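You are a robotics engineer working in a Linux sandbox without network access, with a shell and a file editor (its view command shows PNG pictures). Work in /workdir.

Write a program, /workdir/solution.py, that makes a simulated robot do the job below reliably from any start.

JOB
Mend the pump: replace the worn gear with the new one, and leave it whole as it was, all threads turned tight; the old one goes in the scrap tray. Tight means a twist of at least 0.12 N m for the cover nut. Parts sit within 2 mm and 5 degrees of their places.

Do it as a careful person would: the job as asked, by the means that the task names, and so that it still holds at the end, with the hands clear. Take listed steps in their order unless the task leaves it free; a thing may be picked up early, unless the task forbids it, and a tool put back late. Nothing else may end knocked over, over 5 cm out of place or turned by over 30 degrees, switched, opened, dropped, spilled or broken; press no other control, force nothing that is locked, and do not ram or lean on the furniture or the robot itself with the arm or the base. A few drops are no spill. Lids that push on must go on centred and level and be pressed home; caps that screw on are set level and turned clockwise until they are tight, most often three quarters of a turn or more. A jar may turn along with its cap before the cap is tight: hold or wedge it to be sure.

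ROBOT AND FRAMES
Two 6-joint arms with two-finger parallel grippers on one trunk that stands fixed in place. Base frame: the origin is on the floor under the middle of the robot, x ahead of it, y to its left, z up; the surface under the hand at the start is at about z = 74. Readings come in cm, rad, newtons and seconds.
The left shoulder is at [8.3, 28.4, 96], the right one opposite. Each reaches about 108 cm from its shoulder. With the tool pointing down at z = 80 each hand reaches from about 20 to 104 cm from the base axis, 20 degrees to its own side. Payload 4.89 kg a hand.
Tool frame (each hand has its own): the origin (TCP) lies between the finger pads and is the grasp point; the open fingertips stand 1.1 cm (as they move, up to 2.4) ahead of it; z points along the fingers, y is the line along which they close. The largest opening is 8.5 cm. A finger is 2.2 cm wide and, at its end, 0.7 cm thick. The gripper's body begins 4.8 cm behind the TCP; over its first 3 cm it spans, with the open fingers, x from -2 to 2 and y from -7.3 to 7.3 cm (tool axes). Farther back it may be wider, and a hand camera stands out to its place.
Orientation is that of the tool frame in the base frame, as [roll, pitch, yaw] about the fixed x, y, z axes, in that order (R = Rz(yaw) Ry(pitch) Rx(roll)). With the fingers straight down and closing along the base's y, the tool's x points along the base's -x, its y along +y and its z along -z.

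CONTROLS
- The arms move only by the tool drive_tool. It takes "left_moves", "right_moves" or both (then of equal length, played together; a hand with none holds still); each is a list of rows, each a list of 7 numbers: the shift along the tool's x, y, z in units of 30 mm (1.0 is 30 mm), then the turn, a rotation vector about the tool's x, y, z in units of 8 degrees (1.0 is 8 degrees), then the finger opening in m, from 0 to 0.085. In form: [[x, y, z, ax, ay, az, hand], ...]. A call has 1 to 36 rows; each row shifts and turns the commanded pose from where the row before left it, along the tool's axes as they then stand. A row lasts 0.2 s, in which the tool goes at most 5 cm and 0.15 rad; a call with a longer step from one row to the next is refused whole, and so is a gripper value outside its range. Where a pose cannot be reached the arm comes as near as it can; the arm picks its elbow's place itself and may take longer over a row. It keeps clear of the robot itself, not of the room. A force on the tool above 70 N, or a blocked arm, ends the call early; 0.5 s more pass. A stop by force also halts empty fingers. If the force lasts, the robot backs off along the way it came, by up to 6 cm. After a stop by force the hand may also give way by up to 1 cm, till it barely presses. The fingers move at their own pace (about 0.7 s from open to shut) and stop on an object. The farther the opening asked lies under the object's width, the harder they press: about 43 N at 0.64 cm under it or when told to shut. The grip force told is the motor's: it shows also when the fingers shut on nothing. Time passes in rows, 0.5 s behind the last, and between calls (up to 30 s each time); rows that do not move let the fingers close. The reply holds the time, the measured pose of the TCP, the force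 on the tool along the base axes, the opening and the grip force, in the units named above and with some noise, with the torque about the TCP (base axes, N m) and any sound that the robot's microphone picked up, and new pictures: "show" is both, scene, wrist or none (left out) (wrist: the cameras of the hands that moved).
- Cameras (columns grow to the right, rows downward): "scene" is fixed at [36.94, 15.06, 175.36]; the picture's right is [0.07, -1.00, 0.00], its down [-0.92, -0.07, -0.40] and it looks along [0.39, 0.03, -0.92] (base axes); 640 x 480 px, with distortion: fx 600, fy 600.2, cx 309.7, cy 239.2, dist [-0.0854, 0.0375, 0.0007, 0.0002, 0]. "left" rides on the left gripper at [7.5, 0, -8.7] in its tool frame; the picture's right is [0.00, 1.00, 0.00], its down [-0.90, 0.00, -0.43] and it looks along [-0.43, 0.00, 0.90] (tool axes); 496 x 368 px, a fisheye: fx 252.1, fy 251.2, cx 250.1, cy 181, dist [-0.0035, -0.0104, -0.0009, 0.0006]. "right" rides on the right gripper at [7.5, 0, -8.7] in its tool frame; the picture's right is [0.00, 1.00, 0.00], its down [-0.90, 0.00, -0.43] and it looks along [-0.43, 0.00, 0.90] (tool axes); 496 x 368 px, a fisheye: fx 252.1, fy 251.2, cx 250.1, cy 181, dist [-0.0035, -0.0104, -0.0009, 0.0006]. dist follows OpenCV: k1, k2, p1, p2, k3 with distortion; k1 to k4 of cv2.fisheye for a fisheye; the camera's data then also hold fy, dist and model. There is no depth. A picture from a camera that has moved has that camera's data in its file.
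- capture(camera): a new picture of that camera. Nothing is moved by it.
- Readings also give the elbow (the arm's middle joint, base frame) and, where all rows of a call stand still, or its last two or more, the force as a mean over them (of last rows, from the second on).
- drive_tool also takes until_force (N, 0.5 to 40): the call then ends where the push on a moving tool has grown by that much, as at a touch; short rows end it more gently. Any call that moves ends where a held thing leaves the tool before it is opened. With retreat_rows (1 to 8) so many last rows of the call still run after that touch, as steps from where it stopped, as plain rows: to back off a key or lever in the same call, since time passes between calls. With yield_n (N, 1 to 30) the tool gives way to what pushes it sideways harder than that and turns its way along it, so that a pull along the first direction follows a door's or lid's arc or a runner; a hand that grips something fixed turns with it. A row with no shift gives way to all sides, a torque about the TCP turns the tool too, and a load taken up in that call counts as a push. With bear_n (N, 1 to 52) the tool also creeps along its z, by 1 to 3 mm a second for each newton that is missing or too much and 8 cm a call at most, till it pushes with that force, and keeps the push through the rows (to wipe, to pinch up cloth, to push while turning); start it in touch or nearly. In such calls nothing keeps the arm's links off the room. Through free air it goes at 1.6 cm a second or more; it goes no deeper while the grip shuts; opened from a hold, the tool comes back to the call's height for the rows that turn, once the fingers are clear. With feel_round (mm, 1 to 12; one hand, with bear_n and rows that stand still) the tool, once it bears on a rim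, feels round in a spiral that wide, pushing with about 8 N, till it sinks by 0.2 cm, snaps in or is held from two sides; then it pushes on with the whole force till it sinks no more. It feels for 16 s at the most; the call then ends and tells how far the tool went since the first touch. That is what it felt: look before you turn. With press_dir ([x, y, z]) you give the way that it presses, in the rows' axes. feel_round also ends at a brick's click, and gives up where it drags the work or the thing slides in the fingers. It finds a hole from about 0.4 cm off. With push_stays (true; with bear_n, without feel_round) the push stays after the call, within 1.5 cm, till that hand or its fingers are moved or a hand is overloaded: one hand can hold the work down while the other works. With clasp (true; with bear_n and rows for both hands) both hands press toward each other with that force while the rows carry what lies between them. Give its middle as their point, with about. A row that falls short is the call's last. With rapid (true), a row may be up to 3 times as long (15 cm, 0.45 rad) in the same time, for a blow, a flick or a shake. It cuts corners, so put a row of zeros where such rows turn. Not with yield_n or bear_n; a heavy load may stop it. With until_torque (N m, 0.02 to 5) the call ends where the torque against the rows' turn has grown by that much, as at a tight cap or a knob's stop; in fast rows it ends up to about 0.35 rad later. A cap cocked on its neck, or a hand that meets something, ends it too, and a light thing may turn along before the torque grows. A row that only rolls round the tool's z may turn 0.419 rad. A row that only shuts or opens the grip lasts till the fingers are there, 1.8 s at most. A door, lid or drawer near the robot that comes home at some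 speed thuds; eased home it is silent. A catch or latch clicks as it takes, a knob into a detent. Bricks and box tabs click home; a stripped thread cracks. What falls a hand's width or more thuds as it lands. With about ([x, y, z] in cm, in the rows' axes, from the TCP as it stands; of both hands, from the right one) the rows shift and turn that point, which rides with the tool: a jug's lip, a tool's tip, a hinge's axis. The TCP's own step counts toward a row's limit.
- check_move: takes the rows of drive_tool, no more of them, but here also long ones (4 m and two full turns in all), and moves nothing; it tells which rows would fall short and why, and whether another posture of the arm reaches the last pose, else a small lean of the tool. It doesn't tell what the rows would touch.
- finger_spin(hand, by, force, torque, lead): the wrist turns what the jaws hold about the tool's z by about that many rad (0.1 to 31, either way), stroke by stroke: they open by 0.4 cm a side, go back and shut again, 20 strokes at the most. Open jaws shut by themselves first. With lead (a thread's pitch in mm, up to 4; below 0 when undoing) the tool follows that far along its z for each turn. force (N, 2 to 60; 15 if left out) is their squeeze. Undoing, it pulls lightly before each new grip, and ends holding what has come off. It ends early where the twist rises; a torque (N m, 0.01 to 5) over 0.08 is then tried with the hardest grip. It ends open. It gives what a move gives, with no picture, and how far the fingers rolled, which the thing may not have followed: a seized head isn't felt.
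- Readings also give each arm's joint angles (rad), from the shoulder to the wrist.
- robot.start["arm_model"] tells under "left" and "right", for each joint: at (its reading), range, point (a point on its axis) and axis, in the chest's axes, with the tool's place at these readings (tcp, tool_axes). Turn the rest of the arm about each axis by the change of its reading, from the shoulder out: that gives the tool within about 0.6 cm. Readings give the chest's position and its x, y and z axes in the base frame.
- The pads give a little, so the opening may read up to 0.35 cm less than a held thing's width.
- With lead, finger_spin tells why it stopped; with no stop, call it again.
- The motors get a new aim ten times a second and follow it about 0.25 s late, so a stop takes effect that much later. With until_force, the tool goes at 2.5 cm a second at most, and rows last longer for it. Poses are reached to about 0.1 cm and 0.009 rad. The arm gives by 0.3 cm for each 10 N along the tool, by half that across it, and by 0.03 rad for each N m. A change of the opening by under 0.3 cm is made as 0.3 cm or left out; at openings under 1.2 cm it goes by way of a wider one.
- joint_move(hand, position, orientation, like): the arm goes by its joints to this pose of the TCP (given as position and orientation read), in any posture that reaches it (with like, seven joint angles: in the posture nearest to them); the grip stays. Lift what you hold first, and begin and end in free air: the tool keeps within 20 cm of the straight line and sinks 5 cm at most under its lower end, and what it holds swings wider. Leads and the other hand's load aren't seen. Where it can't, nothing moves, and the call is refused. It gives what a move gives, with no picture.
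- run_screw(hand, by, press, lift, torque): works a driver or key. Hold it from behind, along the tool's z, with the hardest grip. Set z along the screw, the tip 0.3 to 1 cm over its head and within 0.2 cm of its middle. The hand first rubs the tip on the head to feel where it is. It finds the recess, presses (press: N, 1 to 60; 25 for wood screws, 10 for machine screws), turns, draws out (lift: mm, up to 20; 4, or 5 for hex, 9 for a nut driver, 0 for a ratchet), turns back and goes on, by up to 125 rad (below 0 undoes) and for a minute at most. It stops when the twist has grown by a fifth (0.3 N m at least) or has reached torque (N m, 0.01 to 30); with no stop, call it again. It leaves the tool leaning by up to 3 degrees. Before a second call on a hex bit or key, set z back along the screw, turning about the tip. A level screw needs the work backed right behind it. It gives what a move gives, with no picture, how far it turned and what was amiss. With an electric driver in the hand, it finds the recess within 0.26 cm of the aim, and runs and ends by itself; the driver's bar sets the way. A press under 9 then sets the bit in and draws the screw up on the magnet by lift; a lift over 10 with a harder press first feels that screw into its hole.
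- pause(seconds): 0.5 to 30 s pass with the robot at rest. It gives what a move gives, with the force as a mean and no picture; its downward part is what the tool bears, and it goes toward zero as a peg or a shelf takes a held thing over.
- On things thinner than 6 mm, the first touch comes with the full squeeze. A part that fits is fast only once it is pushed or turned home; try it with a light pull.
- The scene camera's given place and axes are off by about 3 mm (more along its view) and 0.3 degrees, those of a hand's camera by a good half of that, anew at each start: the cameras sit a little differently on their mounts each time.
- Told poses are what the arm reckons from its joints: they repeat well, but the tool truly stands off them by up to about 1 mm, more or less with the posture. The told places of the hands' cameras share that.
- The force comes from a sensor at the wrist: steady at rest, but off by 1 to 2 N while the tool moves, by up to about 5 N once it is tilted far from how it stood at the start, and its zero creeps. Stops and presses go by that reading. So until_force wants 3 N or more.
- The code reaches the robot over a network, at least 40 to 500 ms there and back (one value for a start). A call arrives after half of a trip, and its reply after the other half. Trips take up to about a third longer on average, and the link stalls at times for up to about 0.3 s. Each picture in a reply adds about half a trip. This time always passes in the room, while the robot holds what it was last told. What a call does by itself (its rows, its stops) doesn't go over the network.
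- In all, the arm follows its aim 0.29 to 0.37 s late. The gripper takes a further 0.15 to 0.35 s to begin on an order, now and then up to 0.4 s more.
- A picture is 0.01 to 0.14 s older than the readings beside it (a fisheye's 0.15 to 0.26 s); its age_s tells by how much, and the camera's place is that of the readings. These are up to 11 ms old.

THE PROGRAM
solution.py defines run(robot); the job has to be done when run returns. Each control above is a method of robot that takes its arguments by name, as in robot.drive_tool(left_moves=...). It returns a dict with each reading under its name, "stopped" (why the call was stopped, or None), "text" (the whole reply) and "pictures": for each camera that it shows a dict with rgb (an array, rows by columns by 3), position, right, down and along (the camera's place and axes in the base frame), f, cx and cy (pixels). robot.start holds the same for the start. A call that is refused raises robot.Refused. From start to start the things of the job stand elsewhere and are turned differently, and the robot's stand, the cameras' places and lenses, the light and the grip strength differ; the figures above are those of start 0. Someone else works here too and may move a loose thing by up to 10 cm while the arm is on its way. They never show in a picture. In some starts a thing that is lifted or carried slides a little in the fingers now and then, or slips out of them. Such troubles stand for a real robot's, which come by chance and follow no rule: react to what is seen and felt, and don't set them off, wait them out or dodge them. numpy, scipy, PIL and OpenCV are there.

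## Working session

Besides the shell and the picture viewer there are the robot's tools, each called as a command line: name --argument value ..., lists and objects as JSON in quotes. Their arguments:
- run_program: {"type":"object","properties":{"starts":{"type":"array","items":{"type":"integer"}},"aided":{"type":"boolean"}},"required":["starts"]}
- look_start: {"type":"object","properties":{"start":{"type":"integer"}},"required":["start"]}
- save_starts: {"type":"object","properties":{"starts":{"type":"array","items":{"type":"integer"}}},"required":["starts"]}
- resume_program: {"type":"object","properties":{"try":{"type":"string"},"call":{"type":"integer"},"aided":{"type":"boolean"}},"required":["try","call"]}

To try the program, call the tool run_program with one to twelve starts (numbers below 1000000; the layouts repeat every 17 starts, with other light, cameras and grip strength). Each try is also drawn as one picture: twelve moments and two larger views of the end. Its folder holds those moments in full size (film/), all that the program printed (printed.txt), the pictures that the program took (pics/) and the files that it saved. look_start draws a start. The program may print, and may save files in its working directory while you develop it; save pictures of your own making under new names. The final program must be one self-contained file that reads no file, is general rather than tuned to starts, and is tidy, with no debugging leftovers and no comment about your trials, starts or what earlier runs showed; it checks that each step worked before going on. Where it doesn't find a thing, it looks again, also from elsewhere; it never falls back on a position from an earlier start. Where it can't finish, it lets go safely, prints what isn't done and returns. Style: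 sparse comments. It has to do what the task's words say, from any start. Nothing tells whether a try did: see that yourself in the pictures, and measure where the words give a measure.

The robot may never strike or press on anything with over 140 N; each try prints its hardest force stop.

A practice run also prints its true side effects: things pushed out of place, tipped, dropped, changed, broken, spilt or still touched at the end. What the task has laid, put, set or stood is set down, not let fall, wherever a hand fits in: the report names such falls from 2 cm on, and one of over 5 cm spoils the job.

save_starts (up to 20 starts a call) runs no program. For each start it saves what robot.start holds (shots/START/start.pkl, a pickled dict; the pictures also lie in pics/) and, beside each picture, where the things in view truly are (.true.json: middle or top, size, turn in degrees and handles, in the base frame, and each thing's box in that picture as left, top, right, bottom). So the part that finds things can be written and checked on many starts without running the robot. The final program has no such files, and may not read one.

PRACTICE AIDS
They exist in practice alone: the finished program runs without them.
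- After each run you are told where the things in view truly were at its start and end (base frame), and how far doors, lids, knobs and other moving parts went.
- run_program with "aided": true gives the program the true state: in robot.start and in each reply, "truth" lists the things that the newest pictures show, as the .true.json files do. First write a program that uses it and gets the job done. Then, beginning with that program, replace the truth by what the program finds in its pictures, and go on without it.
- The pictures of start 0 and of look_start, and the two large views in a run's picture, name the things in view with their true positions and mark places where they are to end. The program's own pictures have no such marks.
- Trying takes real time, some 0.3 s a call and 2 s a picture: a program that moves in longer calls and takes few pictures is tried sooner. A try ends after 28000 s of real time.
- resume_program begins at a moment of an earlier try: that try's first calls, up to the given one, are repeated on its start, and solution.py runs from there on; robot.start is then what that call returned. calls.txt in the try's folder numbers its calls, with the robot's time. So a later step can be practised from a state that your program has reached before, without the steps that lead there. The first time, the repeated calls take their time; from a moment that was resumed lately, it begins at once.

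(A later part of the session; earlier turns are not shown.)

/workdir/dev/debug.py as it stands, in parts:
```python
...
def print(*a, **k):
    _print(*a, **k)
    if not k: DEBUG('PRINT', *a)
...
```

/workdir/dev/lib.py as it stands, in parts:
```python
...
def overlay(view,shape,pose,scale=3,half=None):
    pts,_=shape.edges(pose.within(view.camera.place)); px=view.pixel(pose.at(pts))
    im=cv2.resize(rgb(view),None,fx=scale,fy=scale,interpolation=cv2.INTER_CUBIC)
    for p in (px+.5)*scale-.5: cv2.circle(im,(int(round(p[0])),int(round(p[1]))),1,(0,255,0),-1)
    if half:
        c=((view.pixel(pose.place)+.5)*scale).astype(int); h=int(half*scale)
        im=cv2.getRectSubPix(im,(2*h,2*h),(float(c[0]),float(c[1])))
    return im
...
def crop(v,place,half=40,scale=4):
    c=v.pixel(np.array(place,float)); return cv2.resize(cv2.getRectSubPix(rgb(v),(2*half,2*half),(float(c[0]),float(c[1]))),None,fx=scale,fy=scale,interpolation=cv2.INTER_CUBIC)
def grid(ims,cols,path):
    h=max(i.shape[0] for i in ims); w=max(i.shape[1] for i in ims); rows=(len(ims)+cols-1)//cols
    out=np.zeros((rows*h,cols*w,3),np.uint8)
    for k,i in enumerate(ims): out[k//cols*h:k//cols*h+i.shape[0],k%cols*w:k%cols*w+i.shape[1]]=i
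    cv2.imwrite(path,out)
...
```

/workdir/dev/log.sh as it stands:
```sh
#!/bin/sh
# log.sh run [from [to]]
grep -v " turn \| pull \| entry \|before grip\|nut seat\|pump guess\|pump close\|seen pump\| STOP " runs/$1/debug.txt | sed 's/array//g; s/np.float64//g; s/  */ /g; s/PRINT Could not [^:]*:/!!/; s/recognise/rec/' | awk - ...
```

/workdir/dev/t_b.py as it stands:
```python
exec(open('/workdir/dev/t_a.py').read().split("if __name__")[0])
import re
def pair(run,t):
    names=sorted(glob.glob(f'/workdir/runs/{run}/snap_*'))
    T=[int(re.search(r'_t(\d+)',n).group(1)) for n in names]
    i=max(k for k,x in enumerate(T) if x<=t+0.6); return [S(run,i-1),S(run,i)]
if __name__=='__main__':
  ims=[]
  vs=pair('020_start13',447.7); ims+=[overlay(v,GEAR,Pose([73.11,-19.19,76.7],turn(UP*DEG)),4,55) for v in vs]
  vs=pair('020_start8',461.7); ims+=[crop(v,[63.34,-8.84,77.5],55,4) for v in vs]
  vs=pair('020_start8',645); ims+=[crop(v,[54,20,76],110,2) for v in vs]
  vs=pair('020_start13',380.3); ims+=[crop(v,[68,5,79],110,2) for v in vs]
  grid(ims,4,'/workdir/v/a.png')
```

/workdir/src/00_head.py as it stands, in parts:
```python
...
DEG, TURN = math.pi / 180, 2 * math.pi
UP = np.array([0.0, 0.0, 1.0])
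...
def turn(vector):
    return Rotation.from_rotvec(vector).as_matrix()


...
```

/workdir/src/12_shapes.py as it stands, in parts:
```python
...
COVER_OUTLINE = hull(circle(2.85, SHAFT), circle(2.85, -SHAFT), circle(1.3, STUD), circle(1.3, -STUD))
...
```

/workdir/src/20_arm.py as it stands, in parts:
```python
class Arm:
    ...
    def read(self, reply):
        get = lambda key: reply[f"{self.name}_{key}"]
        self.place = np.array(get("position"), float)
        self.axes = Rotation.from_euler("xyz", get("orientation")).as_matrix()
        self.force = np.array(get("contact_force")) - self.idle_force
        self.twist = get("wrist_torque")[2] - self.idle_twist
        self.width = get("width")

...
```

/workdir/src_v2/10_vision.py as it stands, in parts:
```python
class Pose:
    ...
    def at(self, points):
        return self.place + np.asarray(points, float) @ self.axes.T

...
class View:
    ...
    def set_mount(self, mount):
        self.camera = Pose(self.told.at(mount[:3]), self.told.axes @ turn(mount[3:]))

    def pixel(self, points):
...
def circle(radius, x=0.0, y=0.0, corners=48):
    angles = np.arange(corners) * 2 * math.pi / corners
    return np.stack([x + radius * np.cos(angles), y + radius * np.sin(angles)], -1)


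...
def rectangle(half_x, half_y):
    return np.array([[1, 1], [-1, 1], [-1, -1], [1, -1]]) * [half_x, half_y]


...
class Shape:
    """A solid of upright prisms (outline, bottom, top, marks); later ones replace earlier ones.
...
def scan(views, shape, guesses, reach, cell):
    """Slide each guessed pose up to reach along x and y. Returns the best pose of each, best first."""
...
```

```bash
cd /workdir; echo == 3; dev/log.sh 024_start3 230 420| grep -v STEP | head -24; echo == 7; dev/log.sh 024_start7 300 | grep -v STEP | head -14; echo == 4; dev/log.sh 024_start4 290 1000| grep -v STEP | head -44
```

```text
== 3
 244.8 lay cover nut 0 [43.55 6.02 74.06] -135 0 0.1
 249.0 DROP cover nut [-7.1 1.7 5.6] -> [((-5.1, 2.9, -4.6), 0), ((12.9, 16.5, -5.8), 0)]
 249.0 SLIP cover nut [56.86 12.88 85.86] [-7.14 1.67 5.61]
 249.0 !! the cover nut slipped out of the fingers.
 257.1 rec cover nut [(0.59, ([55.61, 14.88, 75.82]), 0, 18.6)]
 268.1 gripped cover nut 2.84 [-0.09 -0.04 1.16] [-0.2 0.9 1.3] lean 5 pitch 5
 270.2 !! something is in the way at the cover nut.
 278.1 rec cover nut [(0.55, ([55.6 , 14.88, 75.83]), 0, 18.2)]
 288.6 gripped cover nut 2.8 [-0.09 -0.05 1.12] [-0.3 -0.4 0.4] lean 10 pitch 10
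 290.8 !! something is in the way at the cover nut.
 298.4 rec cover nut [(0.55, ([55.59, 14.87, 75.83]), 0, 17.3)]
 308.7 gripped cover nut 2.76 [-0.15 -0.04 1.16] [0. 0. 0.5] lean 5 pitch 5
 311.0 !! something is in the way at the cover nut.
 318.8 rec cover nut [(0.53, ([55.6 , 14.9 , 75.81]), 0, 21.1)]
 328.0 pump leads [(([55.5, 14.9, 75.8]), 0.72)]
 335.7 leads [(([55.1, 0.3]), 0.95), (([62.7, 0.3]), 0.94), (([52.1, 3.5]), 0.72), (([63.1, -9.9]), 0.64)]
 343.4 rec cover nut [(0.38, ([55.12, 1.03, 75.75]), 0, 37.5)]
 348.5 rec cover nut [(0.43, ([62.17, 0.97, 75.7 ]), 0, 13.3)]
 357.1 leads [(([62.5, -0.1]), 0.79), (([55.1, 0. ]), 0.77), (([67.1, 36.8]), 0.71), (([53. , 29.9]), 0.7)]
 364.0 rec cover nut []
 369.3 rec cover nut []
 378.1 leads [(([53.2, 30.1]), 0.73), (([53.2, 9.9]), 0.69), (([55.5, -0.5]), 0.66), (([52.2, 3.6]), 0.62)]
 386.1 rec cover nut [(0.54, ([55.59, 14.88, 75.83]), 0, 18.2)]
 390.5 rec cover nut [((0.48), ([52.28, -1.02, 74.91]), 90, -0.3)]
== 7
 301.8 DROP cover [0.3 0.3 5.1] -> [((-2.4, 8.4, -5.1), 177), ((-8.0, 18.2, -5.4), 90), ((3.9, 21.3, -5.7), 180)]
 301.8 SLIP cover [ 78.2 -19.72 85.3 ] [0.26 0.32 5.07]
 301.8 !! the cover slipped out of the fingers.
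 309.2 on seat cover 0.26 [-0.17 -0.23 2.39] 0.1
 309.2 rec cover [(0.25, ([ 78.99, -23.05, 82.16]), 180, -71.2)]
 343.2 pump leads [(([ 70.1, -22.2, 77.2]), 0.61), (([ 79.1, -23.3, 82.2]), 0.35), (([ 69.5, -18.9, 77.2]), 0.29), (([ 79.4, -20.3, 80.2]), 0.27)]
 348.4 rec cover [((0.92), ([ 70.07, -22.32, 76.2 ]), 180, -89.5)]
 348.4 !! no hand can get at the cover.
 355.5 rec cover [((0.91), ([ 70.11, -22.3 , 76.13]), 180, -89.9)]
 355.5 !! no hand can get at the cover.
 362.4 rec cover [((0.92), ([ 70.08, -22.33, 76.21]), 180, -89.2)]
 362.4 !! no hand can get at the cover.
 369.2 rec cover [((0.92), ([ 70.08, -22.3 , 76.19]), 180, -89.4)]
 369.2 !! no hand can get at the cover.
== 4
 305.4 gripped cover nut 1.72 [ 0.02 0.04 -0.05] [0.9 3. 0.6] lean 0 pitch 0
 307.3 lay cover nut 0 [ 73.52 -22.44 74. ] 30 0 0.1
 314.8 set down True [ 0.05 -0.09 0.24]
 331.9 gripped cover 2.68 [ 0.02 -0. -0.03] [0.8 0. 0.5] lean 0 pitch 0
 335.2 lay cover 0 [67.52 10.56 74. ] 0 0 1.1
 340.3 DROP cover [1.2 1.2 5.1] -> [((-12.6, 14.9, -5.7), 0), ((7.9, 8.1, -5.0), 169), ((8.4, 14.9, -5.7), 0)]
 340.3 SLIP cover [87.34 -8.76 85.25] [1.18 1.18 5.05]
 340.3 !! the cover slipped out of the fingers.
 350.2 on seat cover 0.31 [-0.02 -0.31 1.53] 0.7
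 350.2 rec cover [(0.29, ([88.26, -9.83, 84.2 ]), 180, -90.1)]
 384.1 pump leads [(([80.4, -1.9, 75.2]), 0.54), (([ 89.1, -13.3, 82.1]), 0.33), (([88.5, -8.3, 82.1]), 0.32), (([95. , -7.4, 77.1]), 0.2)]
 390.3 rec cover [((0.89), ([80.31, -1.99, 76.14]), 180, -87.8)]
 406.3 gripped cover 0.0 [0.09 0.17 1.18] [-2.8 -0.5 21.1] lean 5 pitch 175
 410.7 !! the fingers missed the cover.
 419.5 rec cover [((0.92), ([79.45, -2.07, 75.98]), 180, -90.4)]
 419.5 !! no hand can get at the cover.
 427.9 rec cover [((0.92), ([79.45, -2.06, 75.97]), 180, -90.3)]
 427.9 !! no hand can get at the cover.
 436.7 rec cover [((0.92), ([79.45, -2.08, 75.99]), 180, -90.4)]
 436.7 !! no hand can get at the cover.
 445.1 rec cover [((0.92), ([79.45, -2.06, 75.97]), 180, -90.2)]
 445.1 !! no hand can get at the cover.
 453.6 rec cover [((0.92), ([79.44, -2.07, 75.98]), 180, -90.4)]
 463.8 leads [(([79.4, -2.1]), 1.59), (([89. , 3.5]), 0.68), (([89. , 7.5]), 0.57), (([89. , 7.5]), 0.56)]
 488.3 mount left [-0.01 0.09 -0.19 -0. 0. 0. ] [88.45 -9.97 80.2 ] 0.6859200596809387
 496.4 rec cover [((0.3), ([89.54, 3.42, 73.98]), 0, 2.2)]
 510.1 rec cover [(0.29, ([85.82, 3.57, 75.16]), 0, 174.2)]
 532.9 pump leads [(([79.5, -2.2, 75.2]), 0.57), (([88.5, -8. , 82.1]), 0.33), (([ 89.1, -13. , 82.1]), 0.32), (([ 90.3, -18. , 75.2]), 0.17)]
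 539.6 on seat cover 0.27 [ 0.24 -0.23 1.48] 1.0
 539.6 rec cover [(0.27, ([88.36, -9.89, 84.17]), 180, -89.9)]
 564.9 on seat cover 0.28 [ 0.01 -0.24 2.36] 0.4
 564.9 rec cover [(0.26, ([88.61, -9.96, 84.13]), 180, -93.0)]
 593.8 leads [(([79.1, -1.7]), 1.56), (([78.9, -5.3]), 0.74), (([78.9, 1.3]), 0.62), (([89.3, 3.3]), 0.61)]
 603.4 rec cover [((0.92), ([79.44, -2.06, 75.98]), 180, -90.4)]
 609.8 rec cover [((0.91), ([79.45, -2.06, 75.97]), 180, -90.3)]
 619.8 leads [(([80.1, -1.7]), 1.49), (([79.7, 0.9]), 0.8), (([88.3, 7.5]), 0.57), (([ 89.1, -27.1]), 0.48)]
 630.5 rec cover [((0.27), ([ 88.08, -28.98, 75.97]), 180, -18.0)]
 638.9 rec cover [((0.17), ([ 83.92, -23.36, 75.35]), 31, 0.2)]
 656.6 leads [(([ 88.5, -34.9]), 0.68), (([ 90.3, -34.9]), 0.68), (([ 88.9, -28.9]), 0.67), (([ 90.1, -29.5]), 0.58)]
 666.8 rec cover [((0.28), ([ 88.29, -35.18, 73.94]), 0, -0.2)]
 674.3 rec cover [((0.28), ([ 87.69, -35.18, 73.98]), 0, 176.7)]
 688.3 leads [(([79.7, -2.3]), 1.29), (([90.1, 3.7]), 0.78), (([82.1, 13.3]), 0.54), (([90.1, 29.7]), 0.51)]
 705.3 rec cover [((0.25), ([83.33, 18.23, 75.95]), 180, -89.9)]
 713.5 rec cover [((0.22), ([88.76, 25.25, 74.01]), 0, -0.1)]
```

```bash
cd /workdir; grep " pump left\| pump right" runs/024_start3/debug.txt runs/024_start4/debug.txt; cat > dev/t_d.py <<'E'
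exec(open('/workdir/dev/t_b.py').read().split("if __name__=='__main__':\n  ims")[0])
run='024_start3'
l=[l for l in open(f'/workdir/runs/{run}/debug.txt') if ' pump left' in l][0]
n=[float(x) for x in re.findall(r'-?\d+\.\d*',l)]; pump=Pose(n[1:4],turn(UP*n[4]*DEG)); m=np.array(n[6:12])
names=sorted(glob.glob(f'/workdir/runs/{run}/snap_*'))
vs=pair(run,257.1)+pair(run,268.1)[1:]+[S(run,k) for k in (2,3,4)]
ims=[]
for v in vs:
    im=crop(v,pump.at([-3.5,3.5,-4.5]),75,4); ims.append(im)
grid(ims,3,'/workdir/v/a.png')
E
python3 dev/t_d.py
```

```text
runs/024_start3/debug.txt:  28.1 pump left [58.55 20.02 80.26] 89.82 0.8123308420181274 [-0.12  0.18 -0.21 -0.    0.    0.  ]
runs/024_start4/debug.txt:  33.4 pump right [88.52 -9.94 80.2 ] 89.97 0.8261992335319519 [-0.03  0.1  -0.   -0.    0.    0.  ]
```

View /workdir/v/a.png

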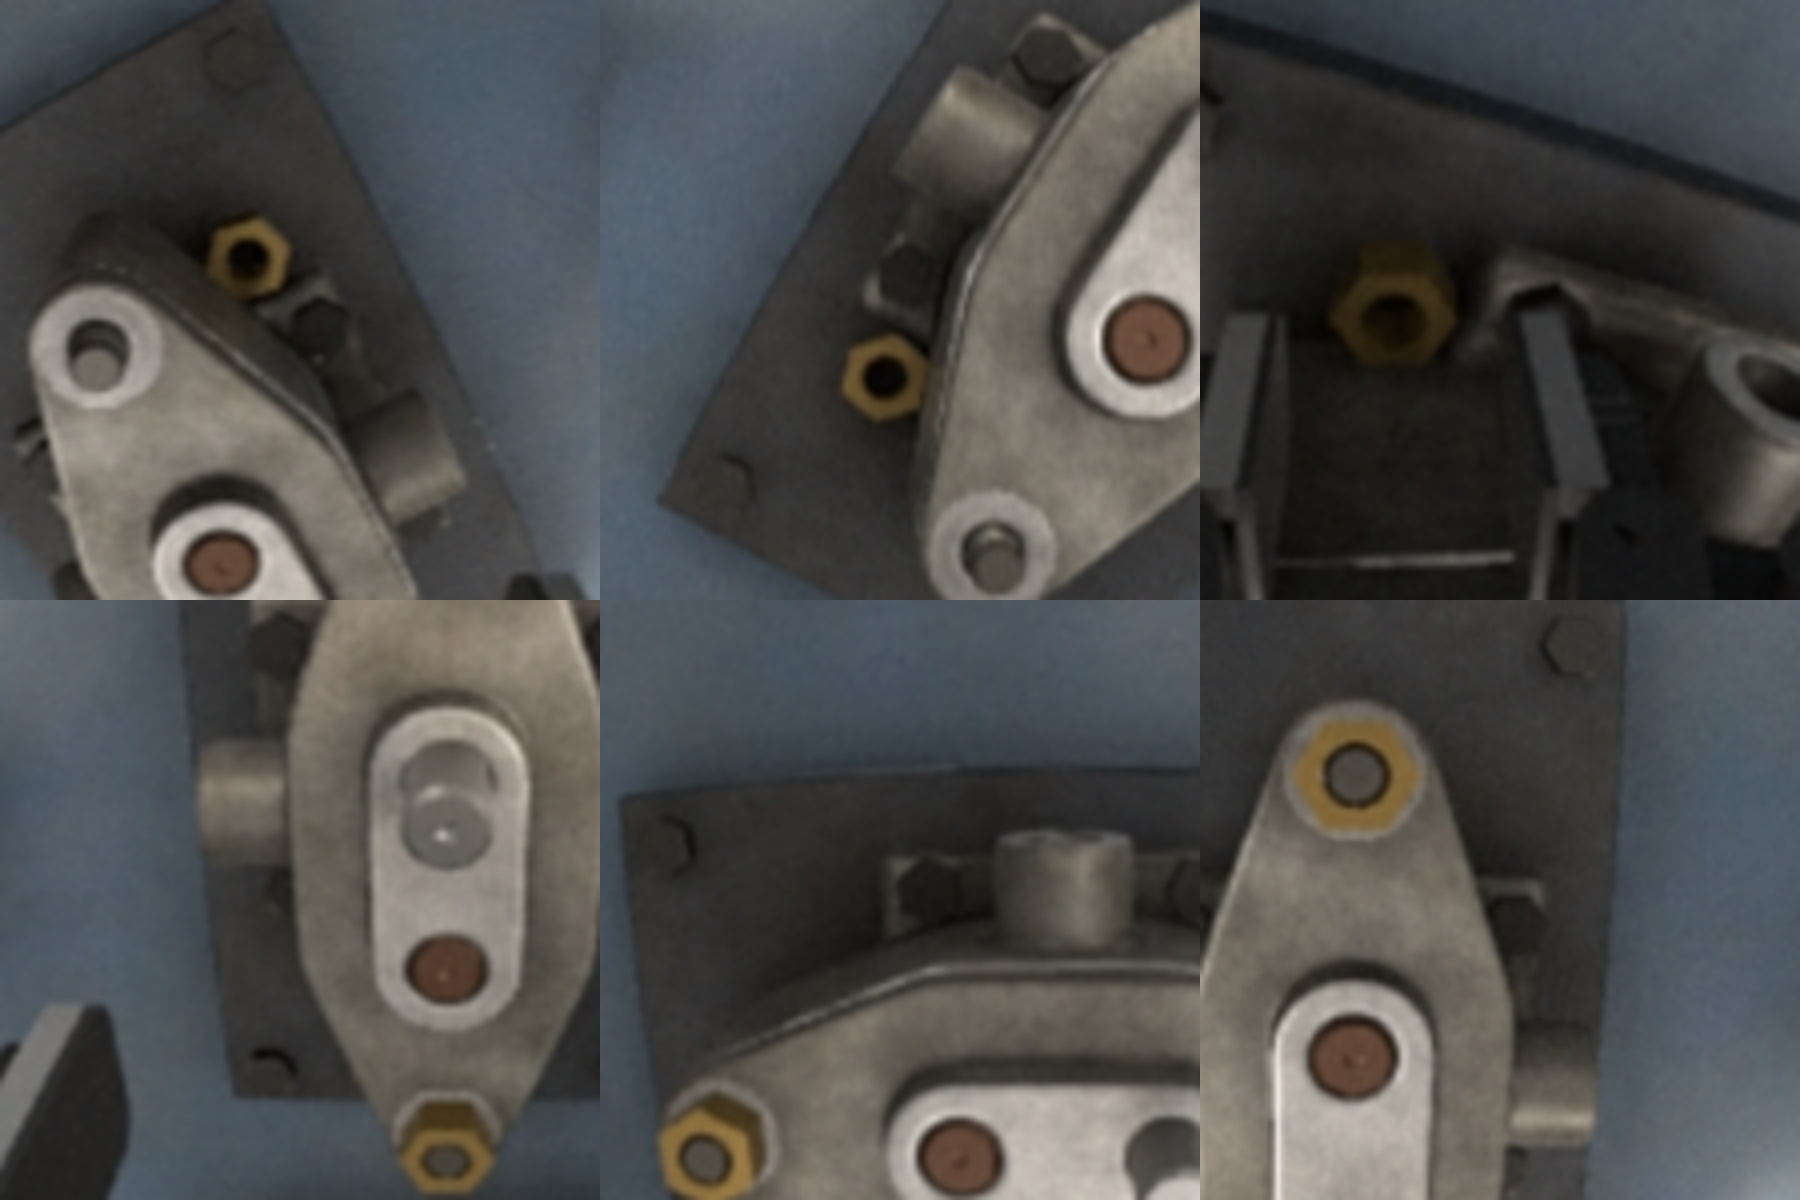

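```bash
cd /workdir; cat >> dev/t_d.py <<'E'
for v in vs: v.set_mount(m)
def sc(shape): return scan(vs,shape,[pump],0,0.06)[0].score
best=[]
for hx in np.arange(3.4,4.5,.15):
  for hy in np.arange(3.9,5,.15):
    for z in np.arange(-4.6,-3.2,.2):
        best.append((sc(Shape([(rectangle(hx,hy),-5,z,"top"),(rectangle(1.3,5),-5,-1.3,""),(COVER_OUTLINE,-5,1,"")],0.15)),hx,hy,z))
print(np.array(sorted(best)[::-1][:5]))
_,hx,hy,z=max(best)
sh=Shape([(rectangle(hx,hy),-5,z,"top bottom"),(rectangle(1.2,4.9),-3.7,-2.5,"top"),(COVER_OUTLINE,-5,1,"top")]+[(circle(.65,x,y),-5,z+.4,"top") for x in (-3,3) for y in (-3.6,3.6)]+[(circle(.65,x,y),-5,-4.6,"top") for x in (-9.2,9.2) for y in (-4.9,4.9)],0.2)
ims=[]
for v in vs:
    im=overlay(v,sh,pump,4); c=((v.pixel(pump.at([-3.5,3.5,-4.5]))+.5)*4); ims.append(cv2.convertScaleAbs(cv2.getRectSubPix(im,(600,600),(float(c[0]),float(c[1]))),alpha=1.6))
grid(ims,3,'/workdir/v/a.png')
E
python3 dev/t_d.py
```

```text
[[ 0.4   3.85  4.35 -4.2 ]
 [ 0.39  4.    4.35 -4.2 ]
 [ 0.38  3.85  4.35 -4.4 ]
 [ 0.38  3.85  4.5  -4.4 ]
 [ 0.37  3.85  4.35 -4.  ]]
```

View /workdir/v/a.png

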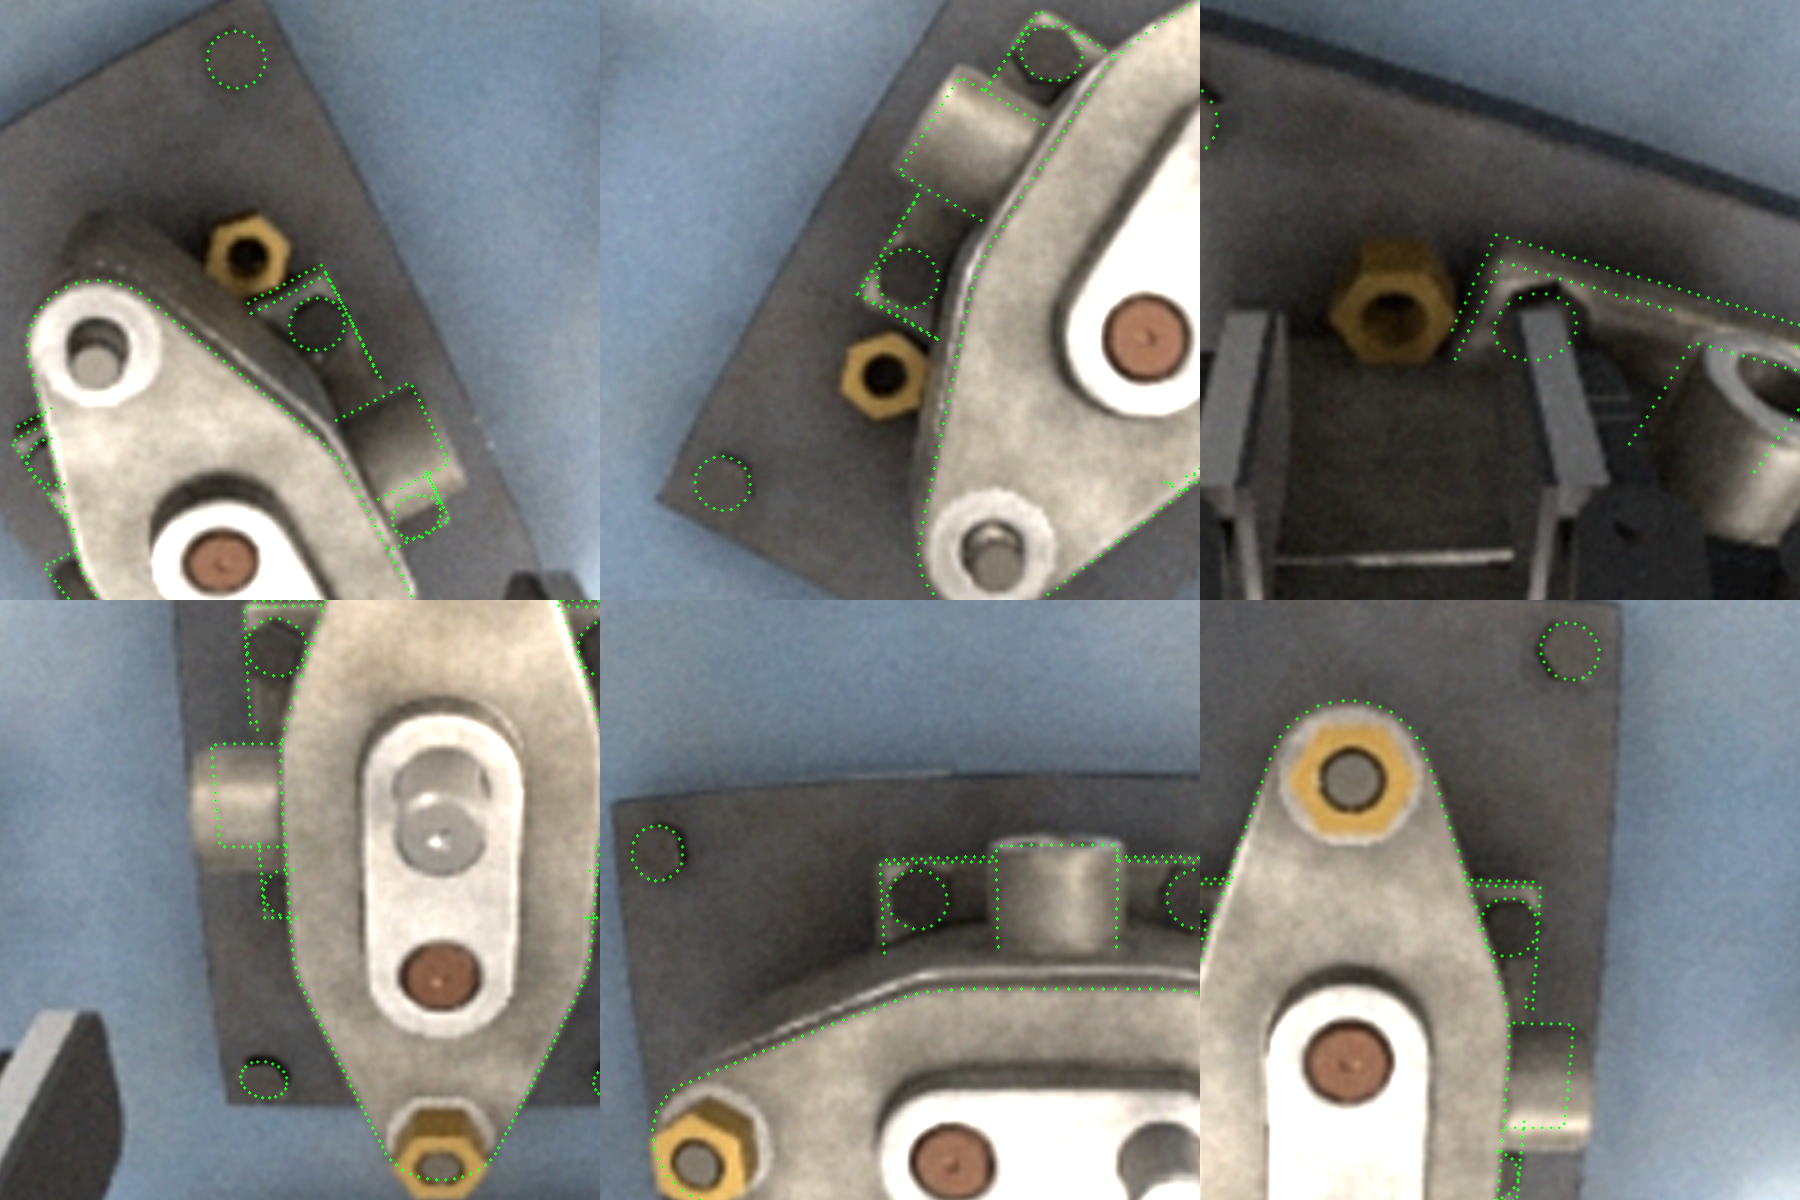

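```bash
cd /workdir; echo == 4; dev/log.sh 024_start4 1000 | grep -v "STEP\|drive\|tray\|SLIP" | sed 's/((/(/g' | cut -c1-120 | awk '/DROP new/{p=1} p' | head -50
```

```text
== 4
1016.1 DROP new gear [-1.8 -0. 7.8] -> [(-2.1, 0.2, 1.0), 42)]
1016.1 !! the new gear slipped out of the fingers.
1025.4 on seat new gear 0.13 [-0.02 0.1 0.02] 32.8
1025.4 rec new gear [(0.21, ([ 90.39, -14.05, 82.47]), 70, 0.5)]
1046.6 pump leads [([ 87.2, -10.3, 82.3]), 0.2), ([ 84.9, -10. , 82.7]), 0.18), ([ 84.8, -16.5, 77.7]), 0.16), ([88.2, -
1052.7 on seat new gear 0.18 [-0.09 -0.09 0.02] 32.2
1052.7 rec new gear [(0.25, ([89.16, -9.71, 82.13]), 110, -45.6)]
1066.8 rec new gear [(0.3, ([ 83.93, -10.42, 80.98]), 100, -56.5)]
1085.0 !! the new gear has moved.
1095.1 rec new gear [(0.28, ([ 83.8 , -10.47, 81.31]), 77, 59.6)]
1116.8 pump leads [([ 87.2, -10.3, 82.3]), 0.21), ([ 84.8, -10.2, 82.7]), 0.18), ([ 84.8, -16.7, 77.7]), 0.16), ([ 93.1,
1123.4 on seat new gear 0.16 [-0.07 -0.06 0.02] 30.7
1123.4 rec new gear [(0.25, ([89.17, -9.7 , 82.07]), 110, -45.6)]
1139.5 rec new gear [(0.21, ([ 84.04, -13.12, 80.48]), 100, 8.8)]
1160.8 leads [([ 74.4, -21.7]), 0.54), ([95.7, 5.6]), 0.46), ([ 93.8, -30.1]), 0.43), ([ 94.4, -26.1]), 0.42)]
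1170.2 rec new gear [(0.04), ([ 79.28, -18.18, 76.52]), 123, -128.0)]
1184.9 rec new gear [(0.22), ([94.46, 9.09, 76.55]), 123, -31.3)]
1203.4 leads [([ 74.5, -21.7]), 0.55), ([95.6, 5.9]), 0.44), ([ 94.2, -26.6]), 0.43), ([ 93.9, -30.1]), 0.41)]
1214.0 rec new gear [(0.1, ([ 96.45, -28.62, 78.21]), 100, -61.9)]
1221.3 rec new gear [(0.2), ([ 96.77, -28.6 , 76.42]), 100, -60.8)]
1233.3 leads [([ 82. , -25.9]), 0.5), ([80.9, 5.9]), 0.46), ([ 87. , -41.6]), 0.43), ([ 82.6, -19.1]), 0.42)]
1242.1 rec new gear []
1250.5 rec new gear [(0.23), ([82.13, 7.94, 76.07]), 90, 83.0)]
1262.9 leads [([ 73.7, -23.8]), 0.55), ([ 95.4, -38.6]), 0.54), ([ 93.6, -27.8]), 0.54), ([ 82.1, -31.2]), 0.52)]
1272.3 rec new gear [(0.09), ([ 74.63, -21.81, 76.06]), 90, 21.1)]
1280.4 rec new gear []
1294.5 leads [([94.9, 25.1]), 0.52), ([92.6, 0.2]), 0.49), ([81.2, 7.1]), 0.47), ([81. , 25.2]), 0.43)]
1310.4 rec new gear [(0.19), ([95.3 , 24.62, 76.53]), 123, -31.6)]
1319.1 rec new gear [(0.21), ([95.82, -2.37, 76.23]), 66, 42.5)]
1339.3 !! the new gear has moved.
1349.2 rec new gear [(0.28, ([ 83.76, -10.41, 81.41]), 77, -10.5)]
1372.0 pump leads [([84.8, -9.9, 82.7]), 0.19), ([ 85.8, -16.1, 82.7]), 0.18), ([ 84.8, -16.7, 77.7]), 0.16), ([88.2, -0
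1378.8 rec new gear [(0.19, ([ 84.16, -12.64, 78.98]), 84, 10.9)]
1396.3 rec new gear [(0.22, ([ 84. , -13.16, 80.94]), 100, 2.2)]
1417.2 leads [([ 74.4, -21.8]), 0.55), ([95.9, 5.5]), 0.45), ([ 93.8, -30. ]), 0.43), ([ 94.3, -26.3]), 0.42)]
1427.1 rec new gear [(0.05), ([ 79.26, -18.11, 76.54]), 123, -128.2)]
1441.6 rec new gear [(0.21), ([94.49, 9.17, 76.55]), 123, -30.8)]
1460.2 leads [([ 74.5, -21.7]), 0.56), ([95.6, 5.7]), 0.44), ([ 94.3, -26.3]), 0.42), ([ 93.9, -30.1]), 0.4)]
1470.0 rec new gear [(0.15, ([ 96.38, -28.9 , 78.5 ]), 101, -59.6)]
1477.9 rec new gear [(0.21), ([ 96.79, -28.6 , 76.42]), 100, -58.6)]
1489.6 leads [([ 81.7, -25.6]), 0.46), ([80.9, 5.7]), 0.44), ([ 87. , -41.8]), 0.44), ([ 82.5, -19.1]), 0.42)]
1498.7 rec new gear []
1507.1 rec new gear [(0.23), ([82.31, 8.31, 76.03]), 90, 89.5)]
1521.8 leads [([ 95.4, -38.6]), 0.54), ([ 73.9, -23.9]), 0.54), ([ 83.1, -27.8]), 0.52), ([ 82.1, -31.2]), 0.52)]
1534.3 rec new gear [(-0.01, ([ 94.64, -37.03, 78.73]), 123, -42.1)]
1544.8 rec new gear [(0.07), ([ 74.24, -21.59, 76.08]), 90, 80.6)]
1558.2 leads [([94.9, 25.1]), 0.53), ([92.5, 0. ]), 0.49), ([81.2, 7.1]), 0.48), ([81. , 25.2]), 0.44)]
1574.5 rec new gear [(0.18), ([95.3 , 24.66, 76.52]), 123, -31.4)]
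1583.8 rec new gear [(0.21), ([95.79, -2.26, 76.28]), 65, 5.3)]
1606.0 gripped new gear 3.0 [-0.11 -0.76 2.97] [0.6 1.3 2.8] lean 15 pitch 80
```

```bash
cd /workdir; echo == 13; dev/log.sh 024_start13 220 | grep -v "STEP\|drive\|tray\|SLIP\|leads\|set down\| lay " | sed 's/((/(/g' | cut -c1-110 | grep -B3 -A1 "!! [^t]\|moved\|missed\|DROP new" | head -100
```

```text
== 13
 260.1 !! the cover nut slipped out of the fingers.
 268.3 rec cover nut [(0.38, ([69.26, -2.28, 76.16]), 90, 136.5)]
 289.1 gripped cover nut 0.0 [-0.02 -0.05 1.18] [-0.8 0.5 14.3] lean 15 pitch 90
 292.7 !! the fingers missed the cover nut.
 306.8 rec cover nut [(0.34, ([69.72, -1.94, 76.09]), 90, 133.3)]
 323.2 rec cover nut [(0.44, ([74.83, 9.77, 81.68]), 74, 27.9)]
 323.2 !! no hand can get at the cover nut.
 332.1 rec cover nut [(0.44, ([74.84, 9.5 , 82.17]), 75, 30.7)]
--
 991.1 gripped new gear 4.28 [-0.02 -0.04 -0.06] [-0.4 -0.5 -0.6] lean 2 pitch 45
1010.6 rec new gear [(0.54), ([49.57, 23.97, 76.74]), 0, 19.3)]
1018.8 gripped new gear 1.36 [0. 0. 0.07] [-1.3 -0.2 -0.9] lean 0 pitch 0
1027.3 DROP new gear [0.3 2.4 7.8] -> [(-6.8, 21.7, -4.0), 124)]
1027.3 !! the new gear slipped out of the fingers.
1035.2 on seat new gear 0.12 [-0.24 -0.23 3.25] 25.3
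1035.2 rec new gear [(0.29, ([69.02, 4.59, 80.53]), 97, -68.8)]
1053.9 !! the new gear has moved.
1062.7 rec new gear [(0.29, ([68.94, 4.47, 80.58]), 103, -49.8)]
--
1106.1 rec new gear [(0.19, ([68.76, -2.45, 77.34]), 90, 89.9)]
1137.5 rec new gear [(0.35), ([51.83, -1.64, 76.59]), 123, -10.7)]
1150.2 rec new gear [(0.36), ([52.12, -1.53, 76.62]), 123, -10.9)]
1159.8 !! the new gear has moved.
1174.3 rec new gear [(0.5), ([53.91, -0.88, 76.16]), 90, -69.5)]
--
1193.9 !! the new gear slipped out of the fingers.
1208.5 rec new gear [(0.07), ([50.08, 28.94, 76.1 ]), 90, 159.8)]
1226.7 rec new gear [(0.41), ([51.87, 33.18, 76.13]), 90, 158.7)]
1236.1 !! the new gear has moved.
1251.3 rec new gear [(0.08), ([55.02, 37.38, 76.12]), 90, 140.3)]
--
1634.8 rec cover nut [(0.26, ([72.91, 11.37, 82.86]), 55, 92.2)]
1653.5 rec cover nut [(0.39, ([69.62, -1.58, 76.27]), 72, 102.5)]
1669.8 gripped cover nut 1.0 [-0.02 -0.07 -0.03] [-1.4 -0.8 -0.6] lean 3 pitch 75
1672.5 !! the fingers missed the cover nut.
1680.9 rec cover nut [(0.35, ([69.62, -1.64, 76.13]), 90, 126.8)]
1696.7 rec cover nut [(0.45, ([74.95, 9.45, 81.8 ]), 73, 30.6)]
1696.7 !! no hand can get at the cover nut.
1705.2 rec cover nut [(0.41, ([75.01, 9.14, 82.05]), 75, 28.1)]
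--
1752.8 gripped cover nut 1.68 [ 0.07 -0.03 -0.1 ] [-1.8 -0.2 -0.8] lean 0 pitch 0
1763.7 nut on stud True [-0.08 -0. 0.22]
1858.7 rec cover nut [(0.5), ([66.11, 40.35, 74.93]), 90, -0.8)]
1868.0 !! the cover nut has moved.
1876.5 rec cover nut [(0.51), ([66.07, 40.43, 74.93]), 90, -0.5)]
1888.8 gripped cover nut 2.83 [ 0.68 -0.06 1.02] [-1.5 0.8 2.7] lean 35 pitch 55
1891.1 !! something is in the way at the cover nut.
1899.5 rec cover nut [(0.51), ([66. , 40.34, 74.92]), 90, -1.7)]
--
2031.8 rec cover nut [(0.32), ([ 81.24, -28.24, 75.34]), 90, -0.3)]
2053.4 rec cover nut [(0.36), ([102.42, 18.02, 74.94]), 90, 73.8)]
2058.6 rec cover nut [(0.31), ([82.08, 22.82, 74.93]), 90, -2.1)]
2067.8 !! the cover nut has moved.
```

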